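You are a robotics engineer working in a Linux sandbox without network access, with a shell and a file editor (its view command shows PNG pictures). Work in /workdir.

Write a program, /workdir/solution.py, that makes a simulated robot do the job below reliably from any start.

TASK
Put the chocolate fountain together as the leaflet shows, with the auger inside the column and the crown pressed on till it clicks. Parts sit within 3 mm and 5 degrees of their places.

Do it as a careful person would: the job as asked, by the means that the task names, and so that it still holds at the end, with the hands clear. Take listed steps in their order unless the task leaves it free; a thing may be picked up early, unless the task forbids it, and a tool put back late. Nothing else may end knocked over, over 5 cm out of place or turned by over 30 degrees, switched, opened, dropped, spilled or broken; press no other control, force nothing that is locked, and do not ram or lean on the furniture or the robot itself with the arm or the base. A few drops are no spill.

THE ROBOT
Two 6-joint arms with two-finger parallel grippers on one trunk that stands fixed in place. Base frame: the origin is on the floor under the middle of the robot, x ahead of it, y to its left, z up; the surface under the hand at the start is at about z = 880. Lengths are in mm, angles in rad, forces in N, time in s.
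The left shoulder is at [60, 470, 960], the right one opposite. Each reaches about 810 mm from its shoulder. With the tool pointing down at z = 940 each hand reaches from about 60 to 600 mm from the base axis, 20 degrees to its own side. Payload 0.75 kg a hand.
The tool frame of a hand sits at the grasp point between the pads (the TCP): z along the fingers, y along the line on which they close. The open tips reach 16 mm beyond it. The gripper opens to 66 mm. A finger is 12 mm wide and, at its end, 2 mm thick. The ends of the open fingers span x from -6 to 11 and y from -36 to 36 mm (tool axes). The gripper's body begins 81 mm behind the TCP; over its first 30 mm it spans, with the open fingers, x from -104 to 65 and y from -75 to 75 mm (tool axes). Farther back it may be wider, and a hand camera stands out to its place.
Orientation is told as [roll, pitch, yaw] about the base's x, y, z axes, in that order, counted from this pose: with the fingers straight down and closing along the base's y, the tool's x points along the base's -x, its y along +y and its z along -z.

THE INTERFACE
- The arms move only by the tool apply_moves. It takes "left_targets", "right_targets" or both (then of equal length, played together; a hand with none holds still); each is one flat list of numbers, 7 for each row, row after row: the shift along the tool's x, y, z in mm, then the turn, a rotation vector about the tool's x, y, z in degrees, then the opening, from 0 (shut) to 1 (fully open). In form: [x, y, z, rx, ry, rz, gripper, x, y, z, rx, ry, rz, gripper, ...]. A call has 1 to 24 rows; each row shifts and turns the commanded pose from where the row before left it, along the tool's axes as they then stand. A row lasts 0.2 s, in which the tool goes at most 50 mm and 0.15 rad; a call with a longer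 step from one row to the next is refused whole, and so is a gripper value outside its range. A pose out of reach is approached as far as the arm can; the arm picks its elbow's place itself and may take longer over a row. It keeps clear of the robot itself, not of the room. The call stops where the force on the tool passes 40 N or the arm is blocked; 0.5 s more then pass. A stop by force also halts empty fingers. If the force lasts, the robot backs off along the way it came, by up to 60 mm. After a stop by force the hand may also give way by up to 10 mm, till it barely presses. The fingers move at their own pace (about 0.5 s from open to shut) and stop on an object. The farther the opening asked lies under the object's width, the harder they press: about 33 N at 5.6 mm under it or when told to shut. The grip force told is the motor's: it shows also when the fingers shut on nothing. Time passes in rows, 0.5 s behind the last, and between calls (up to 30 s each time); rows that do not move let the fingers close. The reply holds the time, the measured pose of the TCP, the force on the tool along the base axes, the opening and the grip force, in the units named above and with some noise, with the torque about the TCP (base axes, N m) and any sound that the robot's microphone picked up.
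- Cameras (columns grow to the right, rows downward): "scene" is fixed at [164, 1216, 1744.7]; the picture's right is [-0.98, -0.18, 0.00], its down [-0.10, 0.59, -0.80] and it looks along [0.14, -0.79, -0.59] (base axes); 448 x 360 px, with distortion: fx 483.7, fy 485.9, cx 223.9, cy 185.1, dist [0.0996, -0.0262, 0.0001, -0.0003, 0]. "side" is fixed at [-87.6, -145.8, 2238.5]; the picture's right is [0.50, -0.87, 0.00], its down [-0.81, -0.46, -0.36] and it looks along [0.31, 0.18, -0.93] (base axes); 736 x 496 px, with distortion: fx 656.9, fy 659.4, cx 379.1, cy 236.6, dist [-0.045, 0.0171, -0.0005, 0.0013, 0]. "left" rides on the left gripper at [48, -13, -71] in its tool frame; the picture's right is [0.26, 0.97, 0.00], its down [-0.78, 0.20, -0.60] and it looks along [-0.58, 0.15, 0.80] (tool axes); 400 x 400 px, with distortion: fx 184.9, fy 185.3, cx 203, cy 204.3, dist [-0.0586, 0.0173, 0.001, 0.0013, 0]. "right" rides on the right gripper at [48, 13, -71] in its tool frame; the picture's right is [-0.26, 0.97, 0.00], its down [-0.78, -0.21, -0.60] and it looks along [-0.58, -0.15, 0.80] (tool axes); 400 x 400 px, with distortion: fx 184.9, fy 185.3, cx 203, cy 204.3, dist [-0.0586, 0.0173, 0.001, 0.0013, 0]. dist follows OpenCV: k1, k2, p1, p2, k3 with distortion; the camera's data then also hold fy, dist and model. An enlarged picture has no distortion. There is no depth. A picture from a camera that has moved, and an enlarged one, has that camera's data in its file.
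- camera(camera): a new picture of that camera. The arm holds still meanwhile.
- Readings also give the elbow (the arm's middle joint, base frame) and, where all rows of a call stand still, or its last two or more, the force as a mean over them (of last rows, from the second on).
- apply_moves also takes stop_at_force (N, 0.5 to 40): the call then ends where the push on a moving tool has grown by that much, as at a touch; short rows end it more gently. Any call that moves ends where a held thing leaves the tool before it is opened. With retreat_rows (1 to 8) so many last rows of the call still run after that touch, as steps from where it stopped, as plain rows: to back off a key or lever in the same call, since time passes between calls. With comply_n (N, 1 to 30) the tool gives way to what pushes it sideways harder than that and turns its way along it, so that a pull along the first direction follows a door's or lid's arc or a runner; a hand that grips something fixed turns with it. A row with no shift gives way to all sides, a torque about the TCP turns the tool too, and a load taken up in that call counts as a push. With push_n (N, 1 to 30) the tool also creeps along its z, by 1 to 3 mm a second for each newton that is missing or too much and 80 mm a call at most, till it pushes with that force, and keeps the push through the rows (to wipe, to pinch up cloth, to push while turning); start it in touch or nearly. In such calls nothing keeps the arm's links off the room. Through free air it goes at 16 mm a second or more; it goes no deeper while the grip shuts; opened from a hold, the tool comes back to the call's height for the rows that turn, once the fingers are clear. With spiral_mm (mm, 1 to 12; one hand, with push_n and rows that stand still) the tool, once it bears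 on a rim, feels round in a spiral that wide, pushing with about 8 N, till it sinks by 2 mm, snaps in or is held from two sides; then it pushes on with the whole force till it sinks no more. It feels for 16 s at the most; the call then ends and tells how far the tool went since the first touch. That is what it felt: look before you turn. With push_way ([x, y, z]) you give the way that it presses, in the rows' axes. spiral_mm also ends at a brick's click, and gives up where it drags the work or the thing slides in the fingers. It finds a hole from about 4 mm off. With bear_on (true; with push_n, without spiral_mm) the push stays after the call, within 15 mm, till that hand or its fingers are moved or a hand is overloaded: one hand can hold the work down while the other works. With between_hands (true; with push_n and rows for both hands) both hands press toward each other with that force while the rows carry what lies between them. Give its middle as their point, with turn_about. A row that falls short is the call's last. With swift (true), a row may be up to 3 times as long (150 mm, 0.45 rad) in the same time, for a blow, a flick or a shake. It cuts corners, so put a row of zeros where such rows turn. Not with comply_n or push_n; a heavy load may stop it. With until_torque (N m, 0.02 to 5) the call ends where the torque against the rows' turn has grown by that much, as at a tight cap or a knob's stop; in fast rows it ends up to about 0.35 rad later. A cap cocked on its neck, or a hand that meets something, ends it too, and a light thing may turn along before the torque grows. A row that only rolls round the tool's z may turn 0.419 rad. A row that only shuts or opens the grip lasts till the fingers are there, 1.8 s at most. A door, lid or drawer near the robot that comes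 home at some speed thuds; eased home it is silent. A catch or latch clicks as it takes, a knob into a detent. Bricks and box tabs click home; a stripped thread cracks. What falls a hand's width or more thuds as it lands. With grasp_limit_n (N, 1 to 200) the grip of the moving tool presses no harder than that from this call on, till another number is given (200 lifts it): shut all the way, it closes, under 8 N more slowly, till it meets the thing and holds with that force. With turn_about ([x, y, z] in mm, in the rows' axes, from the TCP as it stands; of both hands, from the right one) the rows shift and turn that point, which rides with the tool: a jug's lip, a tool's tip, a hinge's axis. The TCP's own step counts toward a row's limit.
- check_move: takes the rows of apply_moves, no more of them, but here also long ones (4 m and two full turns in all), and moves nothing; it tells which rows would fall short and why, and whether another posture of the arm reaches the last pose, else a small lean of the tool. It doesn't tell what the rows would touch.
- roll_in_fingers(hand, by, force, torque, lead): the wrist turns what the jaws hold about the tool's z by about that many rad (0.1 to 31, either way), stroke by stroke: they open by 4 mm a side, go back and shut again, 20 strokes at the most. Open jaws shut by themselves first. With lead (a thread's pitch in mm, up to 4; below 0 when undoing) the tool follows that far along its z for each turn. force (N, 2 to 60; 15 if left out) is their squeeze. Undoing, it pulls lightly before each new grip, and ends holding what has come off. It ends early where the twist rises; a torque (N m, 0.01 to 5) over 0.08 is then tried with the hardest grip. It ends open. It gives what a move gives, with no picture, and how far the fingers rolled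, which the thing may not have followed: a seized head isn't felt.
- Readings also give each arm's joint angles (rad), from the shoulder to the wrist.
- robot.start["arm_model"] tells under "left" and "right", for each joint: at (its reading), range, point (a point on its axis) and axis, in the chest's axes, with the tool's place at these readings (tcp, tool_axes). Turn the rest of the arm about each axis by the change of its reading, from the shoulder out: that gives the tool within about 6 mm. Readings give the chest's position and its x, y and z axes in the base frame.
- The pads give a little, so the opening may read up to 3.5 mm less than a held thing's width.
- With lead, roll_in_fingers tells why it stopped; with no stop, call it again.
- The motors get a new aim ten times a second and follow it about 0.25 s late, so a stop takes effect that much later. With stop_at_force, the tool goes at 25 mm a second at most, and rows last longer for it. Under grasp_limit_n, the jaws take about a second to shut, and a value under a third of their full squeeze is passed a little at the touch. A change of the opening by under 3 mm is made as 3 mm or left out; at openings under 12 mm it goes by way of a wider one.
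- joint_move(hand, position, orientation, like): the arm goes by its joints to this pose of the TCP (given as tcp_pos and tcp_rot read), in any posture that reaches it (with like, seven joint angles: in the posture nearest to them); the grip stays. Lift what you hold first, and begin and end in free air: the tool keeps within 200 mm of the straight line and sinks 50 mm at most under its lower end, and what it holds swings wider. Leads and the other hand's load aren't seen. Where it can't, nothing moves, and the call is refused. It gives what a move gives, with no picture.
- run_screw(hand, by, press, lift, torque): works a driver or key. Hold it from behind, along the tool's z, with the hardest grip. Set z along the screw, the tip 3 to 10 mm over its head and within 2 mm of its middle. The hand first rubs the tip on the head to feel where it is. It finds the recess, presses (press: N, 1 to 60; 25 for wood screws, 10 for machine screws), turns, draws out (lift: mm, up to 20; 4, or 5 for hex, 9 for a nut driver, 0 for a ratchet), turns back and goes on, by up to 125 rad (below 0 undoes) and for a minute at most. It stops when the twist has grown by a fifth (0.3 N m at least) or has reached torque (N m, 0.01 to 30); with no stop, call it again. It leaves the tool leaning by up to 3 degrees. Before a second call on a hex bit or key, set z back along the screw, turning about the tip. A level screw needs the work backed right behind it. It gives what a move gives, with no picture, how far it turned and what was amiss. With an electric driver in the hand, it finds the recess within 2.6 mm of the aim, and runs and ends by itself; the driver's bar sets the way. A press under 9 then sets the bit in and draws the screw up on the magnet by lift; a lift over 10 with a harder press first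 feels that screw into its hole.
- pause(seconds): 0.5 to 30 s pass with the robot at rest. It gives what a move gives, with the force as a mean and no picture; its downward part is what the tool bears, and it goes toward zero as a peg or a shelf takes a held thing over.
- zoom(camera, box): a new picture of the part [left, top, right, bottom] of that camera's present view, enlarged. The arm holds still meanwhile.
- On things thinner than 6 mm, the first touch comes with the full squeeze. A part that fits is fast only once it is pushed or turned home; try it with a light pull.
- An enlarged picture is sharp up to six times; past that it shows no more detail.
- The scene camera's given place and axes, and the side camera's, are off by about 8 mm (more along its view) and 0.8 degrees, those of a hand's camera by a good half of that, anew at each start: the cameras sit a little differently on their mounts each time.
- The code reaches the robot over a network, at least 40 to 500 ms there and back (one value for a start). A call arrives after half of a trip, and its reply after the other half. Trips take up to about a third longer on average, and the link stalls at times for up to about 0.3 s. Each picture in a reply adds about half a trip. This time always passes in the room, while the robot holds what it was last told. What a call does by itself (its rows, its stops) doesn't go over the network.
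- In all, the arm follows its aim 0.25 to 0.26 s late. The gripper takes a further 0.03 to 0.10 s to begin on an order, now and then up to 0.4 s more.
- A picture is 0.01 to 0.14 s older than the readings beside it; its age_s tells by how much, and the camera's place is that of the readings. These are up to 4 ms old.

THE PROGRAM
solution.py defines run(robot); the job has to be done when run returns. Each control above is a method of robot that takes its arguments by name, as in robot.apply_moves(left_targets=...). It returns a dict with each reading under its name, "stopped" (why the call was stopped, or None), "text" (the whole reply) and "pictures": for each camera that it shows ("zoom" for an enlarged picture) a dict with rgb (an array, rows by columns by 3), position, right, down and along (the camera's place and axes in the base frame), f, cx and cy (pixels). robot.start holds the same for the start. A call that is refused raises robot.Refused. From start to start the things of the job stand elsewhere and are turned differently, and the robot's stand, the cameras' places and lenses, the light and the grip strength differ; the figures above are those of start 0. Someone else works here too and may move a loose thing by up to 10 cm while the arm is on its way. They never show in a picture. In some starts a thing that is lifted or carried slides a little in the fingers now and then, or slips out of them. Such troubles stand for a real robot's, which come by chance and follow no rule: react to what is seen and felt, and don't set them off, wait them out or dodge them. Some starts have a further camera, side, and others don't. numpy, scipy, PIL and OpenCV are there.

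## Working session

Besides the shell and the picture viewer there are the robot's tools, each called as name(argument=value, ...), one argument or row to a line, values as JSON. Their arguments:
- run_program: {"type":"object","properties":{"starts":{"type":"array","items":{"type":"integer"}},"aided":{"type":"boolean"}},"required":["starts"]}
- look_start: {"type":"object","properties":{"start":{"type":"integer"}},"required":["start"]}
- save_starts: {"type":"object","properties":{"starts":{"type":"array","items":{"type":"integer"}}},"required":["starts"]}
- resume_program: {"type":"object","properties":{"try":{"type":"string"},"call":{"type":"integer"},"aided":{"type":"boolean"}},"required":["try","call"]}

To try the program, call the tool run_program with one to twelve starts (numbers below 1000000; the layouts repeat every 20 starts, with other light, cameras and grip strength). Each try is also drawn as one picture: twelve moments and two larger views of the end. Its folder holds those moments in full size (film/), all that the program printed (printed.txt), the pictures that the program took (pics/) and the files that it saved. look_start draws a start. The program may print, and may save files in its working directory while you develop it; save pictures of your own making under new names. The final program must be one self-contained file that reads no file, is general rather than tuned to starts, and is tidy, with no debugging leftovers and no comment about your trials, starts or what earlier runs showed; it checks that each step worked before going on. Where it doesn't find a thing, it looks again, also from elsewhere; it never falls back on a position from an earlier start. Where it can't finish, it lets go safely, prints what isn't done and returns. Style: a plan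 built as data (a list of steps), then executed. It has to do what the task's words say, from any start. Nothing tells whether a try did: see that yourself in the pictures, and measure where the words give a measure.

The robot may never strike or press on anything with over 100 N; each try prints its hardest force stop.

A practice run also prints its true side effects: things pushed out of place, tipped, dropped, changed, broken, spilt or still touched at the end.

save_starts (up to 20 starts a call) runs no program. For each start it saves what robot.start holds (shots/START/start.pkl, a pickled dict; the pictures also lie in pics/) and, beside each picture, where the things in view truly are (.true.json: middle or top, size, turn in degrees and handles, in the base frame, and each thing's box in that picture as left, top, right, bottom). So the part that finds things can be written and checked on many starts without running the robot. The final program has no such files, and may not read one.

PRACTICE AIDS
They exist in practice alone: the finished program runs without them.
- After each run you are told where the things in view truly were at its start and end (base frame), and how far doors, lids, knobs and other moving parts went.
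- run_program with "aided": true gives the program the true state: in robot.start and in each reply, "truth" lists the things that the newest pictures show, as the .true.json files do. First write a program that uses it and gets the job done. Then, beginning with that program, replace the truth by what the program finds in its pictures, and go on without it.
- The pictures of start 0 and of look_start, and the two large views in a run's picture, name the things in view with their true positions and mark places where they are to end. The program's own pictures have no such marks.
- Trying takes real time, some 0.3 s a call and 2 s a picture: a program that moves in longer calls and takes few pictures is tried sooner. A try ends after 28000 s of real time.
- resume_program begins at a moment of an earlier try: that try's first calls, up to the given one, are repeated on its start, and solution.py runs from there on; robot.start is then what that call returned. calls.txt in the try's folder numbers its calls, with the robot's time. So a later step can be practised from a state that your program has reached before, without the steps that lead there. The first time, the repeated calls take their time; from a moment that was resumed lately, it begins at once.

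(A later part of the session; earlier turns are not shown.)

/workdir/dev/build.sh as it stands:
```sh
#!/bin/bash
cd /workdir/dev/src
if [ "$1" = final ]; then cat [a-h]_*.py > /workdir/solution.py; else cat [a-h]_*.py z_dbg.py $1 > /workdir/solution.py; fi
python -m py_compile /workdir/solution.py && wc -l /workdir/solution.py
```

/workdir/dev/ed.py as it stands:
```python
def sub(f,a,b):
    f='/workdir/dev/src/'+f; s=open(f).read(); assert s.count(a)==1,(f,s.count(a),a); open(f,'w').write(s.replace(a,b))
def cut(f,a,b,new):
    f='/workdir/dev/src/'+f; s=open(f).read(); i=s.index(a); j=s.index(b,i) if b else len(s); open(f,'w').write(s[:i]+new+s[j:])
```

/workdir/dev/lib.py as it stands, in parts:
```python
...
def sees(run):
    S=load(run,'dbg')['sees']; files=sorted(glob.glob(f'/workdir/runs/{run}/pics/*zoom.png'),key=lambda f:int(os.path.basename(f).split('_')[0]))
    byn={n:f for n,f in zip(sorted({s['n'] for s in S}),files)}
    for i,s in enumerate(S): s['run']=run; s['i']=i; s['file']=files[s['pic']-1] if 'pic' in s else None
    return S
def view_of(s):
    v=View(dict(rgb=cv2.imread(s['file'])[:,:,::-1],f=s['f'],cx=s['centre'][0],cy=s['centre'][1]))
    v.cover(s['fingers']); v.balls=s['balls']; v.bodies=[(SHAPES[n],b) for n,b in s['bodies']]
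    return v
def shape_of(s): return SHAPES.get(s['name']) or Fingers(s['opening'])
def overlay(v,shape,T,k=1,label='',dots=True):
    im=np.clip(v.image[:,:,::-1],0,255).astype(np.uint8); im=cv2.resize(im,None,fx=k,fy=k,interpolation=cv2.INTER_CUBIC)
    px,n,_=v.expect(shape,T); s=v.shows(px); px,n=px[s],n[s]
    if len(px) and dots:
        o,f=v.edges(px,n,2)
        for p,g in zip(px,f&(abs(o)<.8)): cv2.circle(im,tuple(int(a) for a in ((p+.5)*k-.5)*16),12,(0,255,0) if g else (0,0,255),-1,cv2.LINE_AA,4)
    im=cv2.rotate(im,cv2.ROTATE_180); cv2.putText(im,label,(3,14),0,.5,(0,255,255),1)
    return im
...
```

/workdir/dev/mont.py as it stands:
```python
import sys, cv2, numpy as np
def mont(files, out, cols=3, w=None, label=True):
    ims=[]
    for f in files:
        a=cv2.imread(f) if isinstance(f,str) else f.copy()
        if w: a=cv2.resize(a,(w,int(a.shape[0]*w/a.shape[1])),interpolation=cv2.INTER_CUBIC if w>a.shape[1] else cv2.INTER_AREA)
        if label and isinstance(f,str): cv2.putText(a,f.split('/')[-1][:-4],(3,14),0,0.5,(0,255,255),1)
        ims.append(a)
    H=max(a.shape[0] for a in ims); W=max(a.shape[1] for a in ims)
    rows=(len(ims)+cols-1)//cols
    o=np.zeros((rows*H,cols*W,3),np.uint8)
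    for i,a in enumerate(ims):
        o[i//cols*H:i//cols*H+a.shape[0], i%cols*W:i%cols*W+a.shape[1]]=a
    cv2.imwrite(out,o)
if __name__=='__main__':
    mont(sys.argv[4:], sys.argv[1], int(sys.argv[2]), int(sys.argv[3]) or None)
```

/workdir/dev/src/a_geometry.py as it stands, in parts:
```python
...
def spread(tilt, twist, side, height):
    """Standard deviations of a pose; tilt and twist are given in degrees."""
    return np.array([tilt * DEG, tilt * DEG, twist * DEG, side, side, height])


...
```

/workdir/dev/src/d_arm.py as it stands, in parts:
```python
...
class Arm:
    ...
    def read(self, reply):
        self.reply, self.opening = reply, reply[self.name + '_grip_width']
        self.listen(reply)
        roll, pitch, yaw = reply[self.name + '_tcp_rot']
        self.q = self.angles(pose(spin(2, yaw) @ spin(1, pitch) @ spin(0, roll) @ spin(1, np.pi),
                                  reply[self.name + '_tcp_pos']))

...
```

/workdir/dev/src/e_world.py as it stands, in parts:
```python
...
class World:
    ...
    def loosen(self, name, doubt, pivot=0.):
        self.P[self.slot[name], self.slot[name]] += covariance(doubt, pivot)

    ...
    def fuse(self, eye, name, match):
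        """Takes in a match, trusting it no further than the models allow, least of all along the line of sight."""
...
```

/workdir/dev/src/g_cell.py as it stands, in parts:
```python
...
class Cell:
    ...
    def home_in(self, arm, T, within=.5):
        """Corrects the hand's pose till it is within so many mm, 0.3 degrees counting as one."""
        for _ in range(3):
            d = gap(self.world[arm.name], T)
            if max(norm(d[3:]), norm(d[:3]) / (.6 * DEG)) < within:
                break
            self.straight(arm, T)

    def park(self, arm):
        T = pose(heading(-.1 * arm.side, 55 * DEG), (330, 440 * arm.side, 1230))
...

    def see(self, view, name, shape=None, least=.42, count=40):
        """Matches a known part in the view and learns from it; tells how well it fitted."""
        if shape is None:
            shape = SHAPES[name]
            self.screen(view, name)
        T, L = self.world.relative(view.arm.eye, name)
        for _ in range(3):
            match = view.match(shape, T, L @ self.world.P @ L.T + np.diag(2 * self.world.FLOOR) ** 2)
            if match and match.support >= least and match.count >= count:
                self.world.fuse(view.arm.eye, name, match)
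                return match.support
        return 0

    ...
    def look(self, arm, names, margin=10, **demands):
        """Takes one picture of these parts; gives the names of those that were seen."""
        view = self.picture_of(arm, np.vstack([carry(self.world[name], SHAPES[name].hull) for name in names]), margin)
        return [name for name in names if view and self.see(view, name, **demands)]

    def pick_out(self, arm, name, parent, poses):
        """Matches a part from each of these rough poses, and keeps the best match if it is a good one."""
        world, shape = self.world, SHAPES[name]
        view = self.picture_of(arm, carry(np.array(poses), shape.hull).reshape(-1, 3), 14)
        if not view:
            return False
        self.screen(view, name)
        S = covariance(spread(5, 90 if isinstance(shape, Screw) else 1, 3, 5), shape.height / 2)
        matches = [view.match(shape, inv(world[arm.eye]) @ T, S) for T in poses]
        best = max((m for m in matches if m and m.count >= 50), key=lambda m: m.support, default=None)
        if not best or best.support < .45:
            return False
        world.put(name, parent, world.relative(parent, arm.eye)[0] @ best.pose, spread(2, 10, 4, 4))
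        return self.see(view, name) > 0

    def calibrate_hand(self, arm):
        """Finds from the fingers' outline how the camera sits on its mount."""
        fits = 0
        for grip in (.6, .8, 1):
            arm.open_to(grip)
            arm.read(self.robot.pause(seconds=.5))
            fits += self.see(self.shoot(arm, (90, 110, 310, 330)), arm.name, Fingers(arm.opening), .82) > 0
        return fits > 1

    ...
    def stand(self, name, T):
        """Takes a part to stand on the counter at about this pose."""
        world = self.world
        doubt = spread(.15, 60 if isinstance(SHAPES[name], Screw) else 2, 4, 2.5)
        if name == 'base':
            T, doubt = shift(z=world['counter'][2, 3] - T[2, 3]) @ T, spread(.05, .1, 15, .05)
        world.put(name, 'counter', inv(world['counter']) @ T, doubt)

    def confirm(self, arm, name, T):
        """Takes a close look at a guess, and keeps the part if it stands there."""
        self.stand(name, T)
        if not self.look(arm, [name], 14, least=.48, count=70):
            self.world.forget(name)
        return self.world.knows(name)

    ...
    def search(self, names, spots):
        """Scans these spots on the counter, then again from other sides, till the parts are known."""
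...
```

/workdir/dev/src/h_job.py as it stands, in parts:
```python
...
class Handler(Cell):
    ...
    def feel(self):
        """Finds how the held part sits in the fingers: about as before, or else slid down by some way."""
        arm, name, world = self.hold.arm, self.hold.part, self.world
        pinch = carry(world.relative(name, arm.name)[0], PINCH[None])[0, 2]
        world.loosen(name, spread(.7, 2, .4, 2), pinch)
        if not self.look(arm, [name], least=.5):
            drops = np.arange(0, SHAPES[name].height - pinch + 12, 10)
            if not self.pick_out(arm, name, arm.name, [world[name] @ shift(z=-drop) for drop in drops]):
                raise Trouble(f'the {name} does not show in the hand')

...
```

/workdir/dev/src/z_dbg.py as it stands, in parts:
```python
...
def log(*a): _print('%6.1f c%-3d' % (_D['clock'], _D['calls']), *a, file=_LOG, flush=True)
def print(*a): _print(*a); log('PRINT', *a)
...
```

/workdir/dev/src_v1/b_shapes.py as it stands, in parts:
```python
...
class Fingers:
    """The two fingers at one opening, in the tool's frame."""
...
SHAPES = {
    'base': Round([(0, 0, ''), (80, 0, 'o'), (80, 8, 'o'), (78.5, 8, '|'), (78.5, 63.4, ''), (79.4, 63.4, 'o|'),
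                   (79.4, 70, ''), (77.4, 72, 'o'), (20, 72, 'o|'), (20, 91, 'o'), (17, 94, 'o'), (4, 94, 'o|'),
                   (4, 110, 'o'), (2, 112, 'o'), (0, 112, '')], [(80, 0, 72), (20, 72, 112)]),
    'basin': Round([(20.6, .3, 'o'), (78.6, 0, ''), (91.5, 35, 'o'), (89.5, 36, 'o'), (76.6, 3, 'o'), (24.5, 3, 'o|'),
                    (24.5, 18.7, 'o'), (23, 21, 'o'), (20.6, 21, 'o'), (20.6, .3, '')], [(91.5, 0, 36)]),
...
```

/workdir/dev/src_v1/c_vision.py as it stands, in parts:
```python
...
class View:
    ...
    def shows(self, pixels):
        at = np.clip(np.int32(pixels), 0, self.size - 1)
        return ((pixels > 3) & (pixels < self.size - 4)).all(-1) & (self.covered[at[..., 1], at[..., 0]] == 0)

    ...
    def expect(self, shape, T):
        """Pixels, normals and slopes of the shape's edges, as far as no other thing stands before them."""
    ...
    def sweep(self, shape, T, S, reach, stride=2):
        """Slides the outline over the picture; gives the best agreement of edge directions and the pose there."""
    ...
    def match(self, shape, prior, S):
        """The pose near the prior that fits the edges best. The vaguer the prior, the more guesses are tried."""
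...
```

```bash
cd /workdir/runs; python - <<'E'
import glob,re,collections
T=collections.defaultdict(list);F=collections.defaultdict(list)
for f in sorted(glob.glob('01[0-9]_*/log.txt')):
    L=open(f).read().split('\n')
    for i,l in enumerate(L):
        m=re.search(r'cand (.*?) \[(.*)\] (True|False) ?(TRUE)?',l)
        if not m: continue
        s=re.search(r'see#\d+ . (.*) box (\d+) (ok|NO) ([\d.]+) n(\d+)',L[i-1])
        if not s: continue
        (T if m[4] else F)[m[1]].append((float(s[4]),int(s[5]),f[:11]))
for n in T:
    print(n,'true',len(T[n]),[x[:2] for x in sorted(T[n])[:8]]); print('   false',len(F[n]),[x for x in sorted(F[n])[::-1][:6]])
E
cd ../dev; cat > t21.py <<'E'
from lib import *
S=sees('017_start59'); s=S[18]; v=view_of(s); a=overlay(v,shape_of(s),s['pose'],1,'false')
S=sees('017_start57'); s=S[162]; v=view_of(s); b=overlay(v,shape_of(s),s['pose'],1,'low dip')
print(a.shape,b.shape)
cv2.imwrite('m.png',np.hstack([cv2.resize(a,(600,600)),cv2.resize(b,(600,600))]))
E
python t21.py
```

```text
base true 16 [(0.62, 349), (0.62, 352), (0.64, 359), (0.66, 361), (0.66, 364), (0.67, 336), (0.69, 305), (0.7, 267)]
   false 4 [(0.69, 343, '016_start26'), (0.68, 323, '017_start47'), (0.39, 151, '016_start25'), (0.38, 151, '016_start25')]
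basin true 25 [(0.39, 379), (0.4, 383), (0.4, 387), (0.42, 388), (0.43, 384), (0.54, 348), (0.56, 389), (0.57, 389)]
   false 12 [(0.34, 159, '017_start51'), (0.34, 132, '016_start36'), (0.29, 298, '017_start51'), (0.28, 301, '016_start36'), (0.27, 202, '017_start47'), (0.25, 245, '017_start47')]
auger true 18 [(0.63, 289), (0.64, 264), (0.69, 294), (0.72, 291), (0.73, 287), (0.75, 296), (0.76, 269), (0.77, 281)]
   false 0 []
large tier true 29 [(0.44, 163), (0.67, 157), (0.79, 155), (0.79, 218), (0.79, 219), (0.8, 201), (0.8, 219), (0.8, 219)]
   false 41 [(0.55, 90, '017_start59'), (0.55, 35, '016_start36'), (0.52, 32, '016_start36'), (0.52, 29, '017_start44'), (0.51, 40, '015_start8/'), (0.5, 37, '015_start8/')]
column true 18 [(0.46, 348), (0.47, 333), (0.49, 350), (0.52, 350), (0.52, 350), (0.54, 344), (0.55, 333), (0.57, 271)]
   false 13 [(0.61, 350, '016_start25'), (0.58, 349, '017_start51'), (0.44, 254, '017_start42'), (0.43, 329, '017_start57'), (0.42, 348, '016_start37'), (0.4, 110, '017_start57')]
medium tier true 19 [(0.67, 182), (0.74, 143), (0.74, 176), (0.75, 176), (0.76, 181), (0.77, 170), (0.77, 173), (0.77, 176)]
   false 64 [(0.63, 24, '016_start36'), (0.52, 30, '016_start36'), (0.48, 22, '015_start8/'), (0.47, 51, '016_start25'), (0.42, 22, '017_start44'), (0.38, 90, '015_start15')]
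small tier true 18 [(0.77, 161), (0.79, 162), (0.8, 162), (0.81, 163), (0.82, 162), (0.82, 165), (0.82, 166), (0.83, 160)]
   false 80 [(0.65, 23, '017_start44'), (0.57, 134, '016_start37'), (0.48, 94, '017_start57'), (0.48, 90, '015_start15'), (0.42, 90, '015_start15'), (0.41, 93, '016_start36')]
crown true 19 [(0.66, 123), (0.78, 74), (0.78, 131), (0.83, 118), (0.83, 147), (0.83, 147), (0.83, 148), (0.83, 151)]
   false 66 [(0.56, 21, '016_start36'), (0.4, 151, '017_start42'), (0.39, 66, '017_start57'), (0.38, 26, '017_start44'), (0.36, 152, '017_start44'), (0.36, 88, '017_start59')]
(400, 400, 3) (400, 400, 3)
```

View /workdir/dev/m.png

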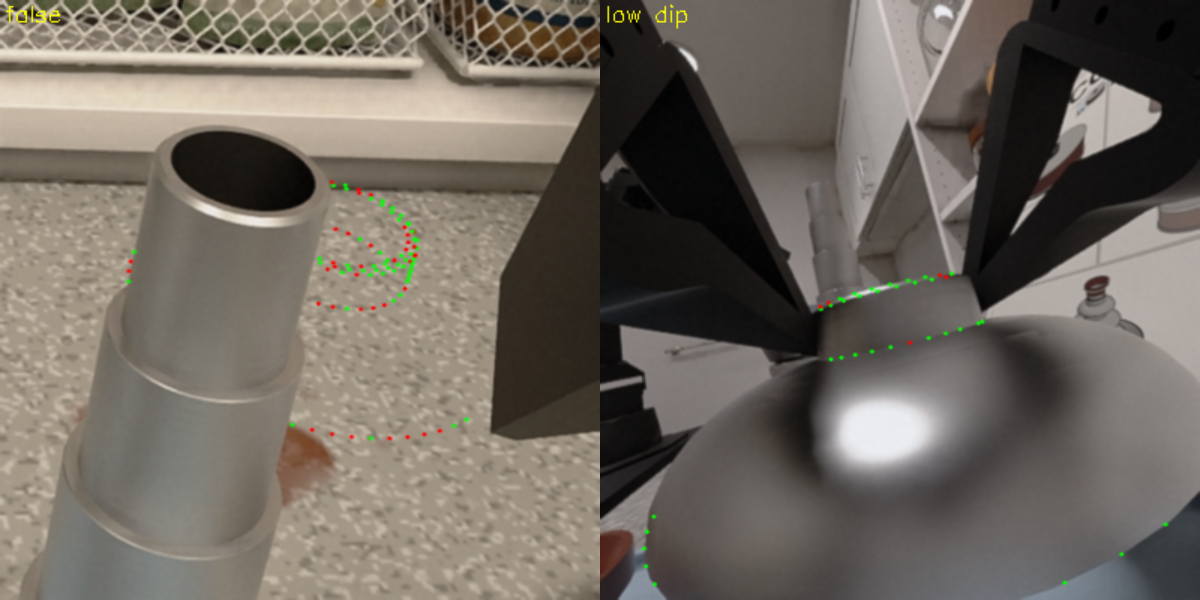

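```bash
cd /workdir/dev; cat > t22.py <<'E'
from lib import *
import re,collections
T=collections.defaultdict(list);F=collections.defaultdict(list)
for f in sorted(glob.glob('../runs/01[5-9]_*/log.txt')):
    run=f.split('/')[2]; L=open(f).read().split('\n')
    try: S=sees(run)
    except Exception as e: print(run,e); continue
    for i,l in enumerate(L):
        m=re.search(r'cand (.*?) \[(.*)\] (True|False) ?(TRUE)?',l)
        if not m: continue
        k=re.search(r'see#(\d+) . (.*) box (\d+) (ok|NO) ([\d.]+) n(\d+)',L[i-1])
        if not k: continue
        s=S[int(k[1])]; 
        if int(k[6])<50 or float(k[5])<.36: continue
        v=view_of(s); g=v.sweep(shape_of(s),s['pose'],s['S'],0)[0]
        t=s['truth'].get(s['name']); 
        true=bool(m[4])
        (T if true else F)[m[1]].append((round(float(g),2),float(k[5]),int(k[6]),run[4:],int(k[1])))
for n in T:
    print(n,'true',len(T[n]),[x[:3] for x in sorted(T[n])[:9]]); print('   false',len(F[n]),[x for x in sorted(F[n])[::-1][:6]])
E
OMP_NUM_THREADS=1 python t22.py
```

```text
base true 16 [(0.71, 0.62, 352), (0.73, 0.64, 359), (0.75, 0.66, 364), (0.76, 0.62, 349), (0.8, 0.66, 361), (0.8, 0.67, 336), (0.82, 0.7, 323), (0.83, 0.74, 194), (0.83, 0.76, 265)]
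   false 4 [(0.86, 0.68, 323, 'start47', 6), (0.72, 0.69, 343, 'start26', 6), (0.39, 0.39, 151, 'start25', 7), (0.37, 0.38, 151, 'start25', 6)]
basin true 25 [(0.79, 0.39, 379), (0.85, 0.4, 387), (0.85, 0.54, 348), (0.85, 0.6, 346), (0.86, 0.42, 388), (0.86, 0.59, 379), (0.86, 0.64, 338), (0.86, 0.65, 319), (0.87, 0.43, 384)]
   false 0 []
auger true 18 [(0.7, 0.63, 289), (0.7, 0.72, 291), (0.73, 0.77, 287), (0.74, 0.69, 294), (0.74, 0.73, 287), (0.75, 0.75, 296), (0.75, 0.78, 272), (0.75, 0.82, 292), (0.75, 0.82, 294)]
   false 0 []
large tier true 29 [(0.69, 0.44, 163), (0.78, 0.8, 201), (0.82, 0.85, 159), (0.83, 0.67, 157), (0.83, 0.79, 155), (0.83, 0.81, 200), (0.83, 0.82, 110), (0.83, 0.83, 201), (0.84, 0.83, 151)]
   false 7 [(0.62, 0.42, 169, 'start15', 26), (0.59, 0.39, 123, 'start6', 23), (0.57, 0.36, 179, 'start25', 22), (0.54, 0.39, 89, 'start47', 27), (0.48, 0.37, 106, 'start44', 34), (0.26, 0.37, 115, 'start51', 19)]
column true 18 [(0.45, 0.57, 271), (0.46, 0.52, 350), (0.51, 0.46, 348), (0.53, 0.54, 344), (0.56, 0.49, 350), (0.56, 0.52, 350), (0.62, 0.63, 350), (0.63, 0.57, 348), (0.64, 0.47, 333)]
   false 8 [(0.7, 0.61, 350, 'start25', 19), (0.6, 0.44, 254, 'start42', 19), (0.57, 0.58, 349, 'start51', 17), (0.42, 0.42, 348, 'start37', 17), (0.39, 0.4, 110, 'start57', 33), (0.31, 0.38, 348, 'start57', 17)]
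medium tier true 19 [(0.81, 0.81, 184), (0.85, 0.76, 181), (0.89, 0.8, 178), (0.9, 0.67, 182), (0.9, 0.8, 168), (0.92, 0.74, 176), (0.92, 0.78, 178), (0.93, 0.77, 170), (0.93, 0.77, 176)]
   false 2 [(0.53, 0.47, 51, 'start25', 28), (0.39, 0.38, 90, 'start15', 19)]
small tier true 18 [(0.76, 0.79, 162), (0.78, 0.77, 161), (0.81, 0.83, 160), (0.81, 0.86, 160), (0.82, 0.82, 165), (0.82, 0.85, 161), (0.82, 0.85, 162), (0.82, 0.85, 163), (0.83, 0.82, 162)]
   false 5 [(0.77, 0.48, 94, 'start57', 21), (0.68, 0.57, 134, 'start37', 26), (0.49, 0.48, 90, 'start15', 32), (0.48, 0.42, 90, 'start15', 20), (0.29, 0.41, 93, 'start36', 49)]
crown true 19 [(0.76, 0.85, 61), (0.77, 0.66, 123), (0.81, 0.78, 74), (0.81, 0.78, 131), (0.81, 0.83, 148), (0.83, 0.83, 118), (0.84, 0.83, 147), (0.84, 0.83, 151), (0.84, 0.85, 150)]
   false 4 [(0.73, 0.36, 152, 'start44', 41), (0.7, 0.4, 151, 'start42', 34), (0.33, 0.36, 88, 'start59', 26), (0.26, 0.39, 66, 'start57', 22)]
```

```bash
cd /workdir/dev; cat > t21.py <<'E'
from lib import *
ims=[]
for run,i in (('016_start25',19),('017_start51',17),('016_start37',26),('017_start57',21),('017_start42',19),('017_start44',41)):
    s=sees(run)[i]; v=view_of(s); ims.append(overlay(v,shape_of(s),s['pose'],1,run+' '+s['name']))
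cv2.imwrite('m.png',np.vstack([np.hstack(ims[:3]),np.hstack(ims[3:])]))
E
python t21.py; for r in 016_start25:19 017_start51:17 016_start37:26 017_start57:21; do grep -A1 "see#${r#*:} " ../runs/${r%:*}/log.txt | cut -c1-150; done; grep -E "small tier" ../runs/016_start37/log.txt | grep -E "cand|TROUBLE|HOLD" | cut -c1-150
```

```text
  82.6 c52    see#19 l column box 73 ok 0.61 n350 d [-0.2 -0.3] [  8.8 -19.3  -0.5] chi 25 err [-2.7 19.4  2.7] lean 0.0/0
  82.6 c52     cand column [583.   7.] True 
  65.2 c46    see#17 l column box 76 ok 0.58 n349 d [0.3 0.1] [ 11.3 -17.1   0.9] chi 24 err [-1.2 16.8  4.4] lean 0.1/0
  65.2 c46     cand column [532. 158.] True 
  72.4 c56    see#26 l small tier box 66 ok 0.57 n134 d [ 0.2 -0.1] [  9.6 -14.4  15.5] chi 46 err [-6.9 34.1  9.2] lean 0.1/0
  72.4 c56     cand small tier [ 494. -243.] True 
  60.4 c51    see#21 l small tier box 66 NO 0.48 n94 d [0.1 0.1] [  7.6 -15.9  16. ] chi 47 err [-8.7 51.2 -3.5] lean 0.0/0
  60.4 c51     cand small tier [ 500. -240.] False 
  72.4 c49     cand small tier [429. 155.] False 
  72.4 c56     cand small tier [ 494. -243.] True 
```

View /workdir/dev/m.png

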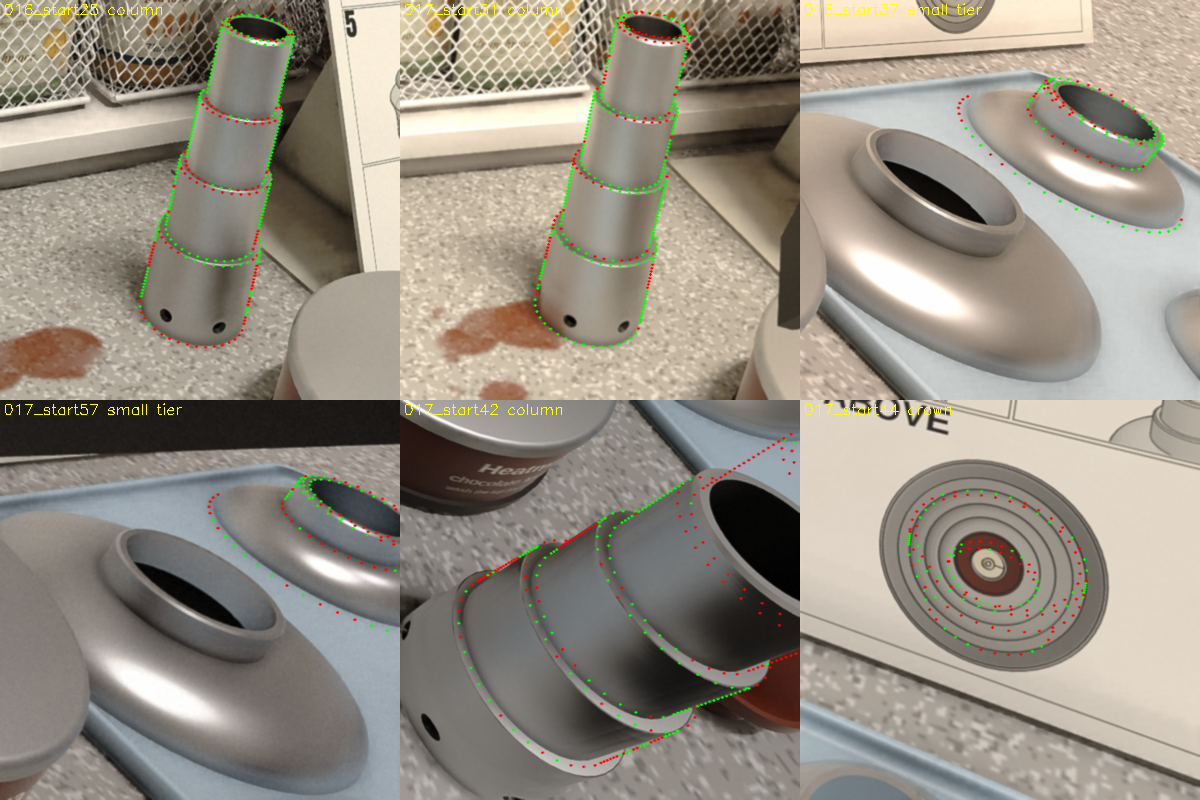

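```bash
cd /workdir/dev; cat > t22.py <<'E'
from lib import *
import re,collections
T=collections.defaultdict(list);F=collections.defaultdict(list)
def accord(v,shape,P):
    v.sweep(shape,P,np.eye(6),0); px,n,_=v.expect(shape,P); s=v.shows(px); px,n=px[s],n[s]
    g=v.grain[np.int32(px[:,1]+1.5),np.int32(px[:,0]+1.5)]
    return float(np.mean(((n@[1,-1j])**2*g).real))
allok=collections.defaultdict(list)
for f in sorted(glob.glob('../runs/01[5-9]_*/log.txt')):
    run=f.split('/')[2]; L=open(f).read().split('\n')
    S=sees(run); conf=set()
    for i,l in enumerate(L):
        m=re.search(r'cand (.*?) \[(.*)\] (True|False) ?(TRUE)?',l)
        if not m: continue
        k=re.search(r'see#(\d+) . (.*) box (\d+) (ok|NO) ([\d.]+) n(\d+)',L[i-1])
        if not k: continue
        s=S[int(k[1])]; conf.add(int(k[1]))
        if s['name']=='base': continue
        v=view_of(s); sh=shape_of(s); W=s['S']+np.diag(spread(0,0,12,0)**2); best=None
        for _ in range(2):
            mm=v.match(sh,s['prior'],W)
            if mm and (not best or mm.support>best.support): best=mm
            if best and best.support>.48: break
        if not best or best.count<70 or best.support<.36: continue
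        t=s['truth'].get(s['name']); 
        (T if m[4] else F)[m[1]].append((round(best.support,2),round(accord(v,sh,best.pose),2),float(k[5]),best.count,run[4:],int(k[1])))
    for s in S[::3]:
        if s['ok'] and s['i'] not in conf and s['name'] in SHAPES: allok[s['name']].append((round(accord(view_of(s),shape_of(s),s['pose']),2),round(s['support'],2),run[4:],s['i']))
for n in T:
    print(n,'true',len(T[n]),[x[:3] for x in sorted(T[n])[:9]]); print('   false',len(F[n]),[x for x in sorted(F[n])[::-1][:6]])
for n in allok: print(n,len(allok[n]),sorted(allok[n])[:4])
E
OMP_NUM_THREADS=1 python t22.py 2>&1 | sed 's/np.float64//g'
```

```text
basin true 25 [((0.39), 0.86, 0.4), ((0.4), 0.83, 0.39), ((0.42), 0.87, 0.59), ((0.43), 0.87, 0.4), ((0.46), 0.9, 0.66), ((0.47), 0.89, 0.42), ((0.54), 0.86, 0.54), ((0.56), 0.87, 0.43), ((0.56), 0.87, 0.56)]
   false 0 []
auger true 18 [((0.64), 0.73, 0.63), ((0.64), 0.76, 0.64), ((0.7), 0.73, 0.69), ((0.72), 0.76, 0.73), ((0.73), 0.74, 0.72), ((0.74), 0.73, 0.75), ((0.77), 0.77, 0.77), ((0.77), 0.78, 0.76), ((0.78), 0.74, 0.77)]
   false 0 []
large tier true 29 [((0.67), 0.82, 0.67), ((0.79), 0.84, 0.79), ((0.79), 0.91, 0.79), ((0.79), 0.91, 0.79), ((0.8), 0.78, 0.8), ((0.8), 0.85, 0.81), ((0.8), 0.91, 0.8), ((0.8), 0.91, 0.8), ((0.8), 0.91, 0.8)]
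   false 5 [((0.42), 0.64, 0.42, 169, 'start15', 26), ((0.41), 0.56, 0.39, 123, 'start6', 23), ((0.4), 0.57, 0.36, 178, 'start25', 22), ((0.4), 0.54, 0.39, 89, 'start47', 27), ((0.37), 0.56, 0.34, 143, 'start43', 20)]
column true 18 [((0.53), 0.73, 0.47), ((0.54), 0.67, 0.46), ((0.55), 0.68, 0.54), ((0.56), 0.61, 0.52), ((0.56), 0.73, 0.55), ((0.57), 0.63, 0.57), ((0.57), 0.74, 0.59), ((0.58), 0.71, 0.57), ((0.59), 0.56, 0.52)]
   false 7 [((0.64), 0.72, 0.61, 350, 'start25', 19), ((0.6), 0.69, 0.58, 349, 'start51', 17), ((0.54), 0.6, 0.42, 348, 'start37', 17), ((0.42), 0.61, 0.44, 254, 'start42', 19), ((0.41), 0.55, 0.4, 111, 'start57', 33), ((0.39), 0.25, 0.38, 330, 'start57', 17)]
medium tier true 19 [((0.68), 0.9, 0.67), ((0.74), 0.92, 0.74), ((0.74), 0.96, 0.74), ((0.75), 0.94, 0.75), ((0.76), 0.86, 0.76), ((0.77), 0.93, 0.77), ((0.77), 0.93, 0.77), ((0.77), 0.95, 0.77), ((0.78), 0.91, 0.78)]
   false 2 [((0.46), 0.41, 0.38, 90, 'start15', 19), ((0.37), 0.58, 0.29, 156, 'start47', 28)]
small tier true 18 [((0.78), 0.8, 0.77), ((0.79), 0.78, 0.79), ((0.8), 0.83, 0.8), ((0.81), 0.81, 0.82), ((0.81), 0.83, 0.81), ((0.82), 0.82, 0.82), ((0.82), 0.85, 0.82), ((0.83), 0.8, 0.83), ((0.83), 0.83, 0.84)]
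   false 7 [((0.78), 0.81, 0.57, 134, 'start37', 26), ((0.63), 0.81, 0.48, 95, 'start57', 21), ((0.41), 0.12, 0.27, 96, 'start37', 20), ((0.39), 0.28, 0.26, 144, 'start42', 27), ((0.38), 0.44, 0.42, 90, 'start15', 20), ((0.38), 0.27, 0.41, 117, 'start36', 49)]
crown true 18 [((0.66), 0.78, 0.66), ((0.78), 0.82, 0.78), ((0.78), 0.83, 0.78), ((0.83), 0.82, 0.83), ((0.83), 0.83, 0.83), ((0.83), 0.93, 0.83), ((0.84), 0.84, 0.83), ((0.84), 0.84, 0.83), ((0.85), 0.82, 0.85)]
   false 5 [((0.45), 0.28, 0.34, 109, 'start30', 18), ((0.44), 0.52, 0.35, 151, 'start59', 25), ((0.43), 0.37, 0.31, 77, 'start15', 25), ((0.41), 0.1, 0.19, 149, 'start51', 23), ((0.39), 0.15, 0.19, 129, 'start6', 22)]
base 108 [(0.17, (0.7), 'start43', 48), (0.19, (0.79), 'start28', 51), (0.22, (0.71), 'start30', 48), (0.25, (0.67), 'start47', 63)]
basin 219 [(0.65, (0.65), 'start49', 39), (0.67, (0.59), 'start30', 39), (0.67, (0.59), 'start43', 51), (0.67, (0.63), 'start25', 45)]
auger 116 [(0.16, (0.51), 'start8', 126), (0.17, (0.73), 'start26', 108), (0.2, (0.47), 'start6', 117), (0.21, (0.6), 'start43', 114)]
column 383 [(0.43, (0.71), 'start57', 222), (0.45, (0.63), 'start26', 201), (0.46, (0.62), 'start26', 207), (0.46, (0.62), 'start57', 270)]
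large tier 136 [(0.43, (0.73), 'start28', 204), (0.49, (0.71), 'start30', 210), (0.49, (0.74), 'start42', 180), (0.5, (0.78), 'start25', 159)]
medium tier 126 [(0.51, (0.58), 'start28', 273), (0.52, (0.56), 'start43', 204), (0.54, (0.52), 'start44', 168), (0.54, (0.59), 'start42', 195)]
small tier 164 [(0.48, (0.79), 'start42', 285), (0.49, (0.75), 'start42', 261), (0.5, (0.7), 'start43', 300), (0.5, (0.76), 'start42', 273)]
crown 69 [(0.58, (0.6), 'start43', 348), (0.65, (0.65), 'start43', 324), (0.65, (0.68), 'start43', 342), (0.65, (0.71), 'start51', 315)]
```

```bash
cd /workdir/dev; python - <<'E'
from ed import *
sub('g_cell.py','def see(self, view, name, shape=None, least=.42, count=40):\n        """Matches a known part in the view and learns from it; tells how well it fitted."""',
'def see(self, view, name, shape=None, least=.42, count=40, accord=0):\n        """Matches a known part in the view and learns from it. The match has to have the least support, from so many\n        points, and this accord of the edges\' directions."""')
sub('g_cell.py','''        for _ in range(3):
            match = view.match(shape, T, L @ self.world.P @ L.T + np.diag(2 * self.world.FLOOR) ** 2)
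            if match and match.support >= least and match.count >= count:
                self.world.fuse(view.arm.eye, name, match)
                return match.support
        return 0
''','''        S = L @ self.world.P @ L.T + np.diag(2 * self.world.FLOOR) ** 2
        for _ in range(3):
            match = view.match(shape, T, S)
            if match and match.support >= least and match.count >= count:
                if not accord or view.sweep(shape, match.pose, S, 0)[0] >= accord:
                    self.world.fuse(view.arm.eye, name, match)
                    return True
        return False
''')
sub('g_cell.py','m and m.count >= 50','m and m.count >= 30')
sub('g_cell.py','return self.see(view, name) > 0','return self.see(view, name, count=24)')
sub('g_cell.py','Fingers(arm.opening), .82) > 0','Fingers(arm.opening), .82)')
sub('g_cell.py','''        self.stand(name, T)
        if not self.look(arm, [name], 14, least=.48, count=70):''','''        self.stand(name, T)
        self.world.loosen(name, spread(0, 0, 11, 0))
        if not self.look(arm, [name], 14, least=.48, count=70, accord=.42):''')
sub('g_cell.py','spread(.05, .1, 15, .05)','spread(.05, .1, 10, .05)')
sub('h_job.py','least=.5):','least=.5, count=24):')
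E
./build.sh; awk 'length>120' src/[a-h]*.py
```

```text
1433 /workdir/solution.py
            offsets = width * DICE.multivariate_normal(np.zeros(6), steady, 1 + int(draws * width), check_valid='ignore')
```

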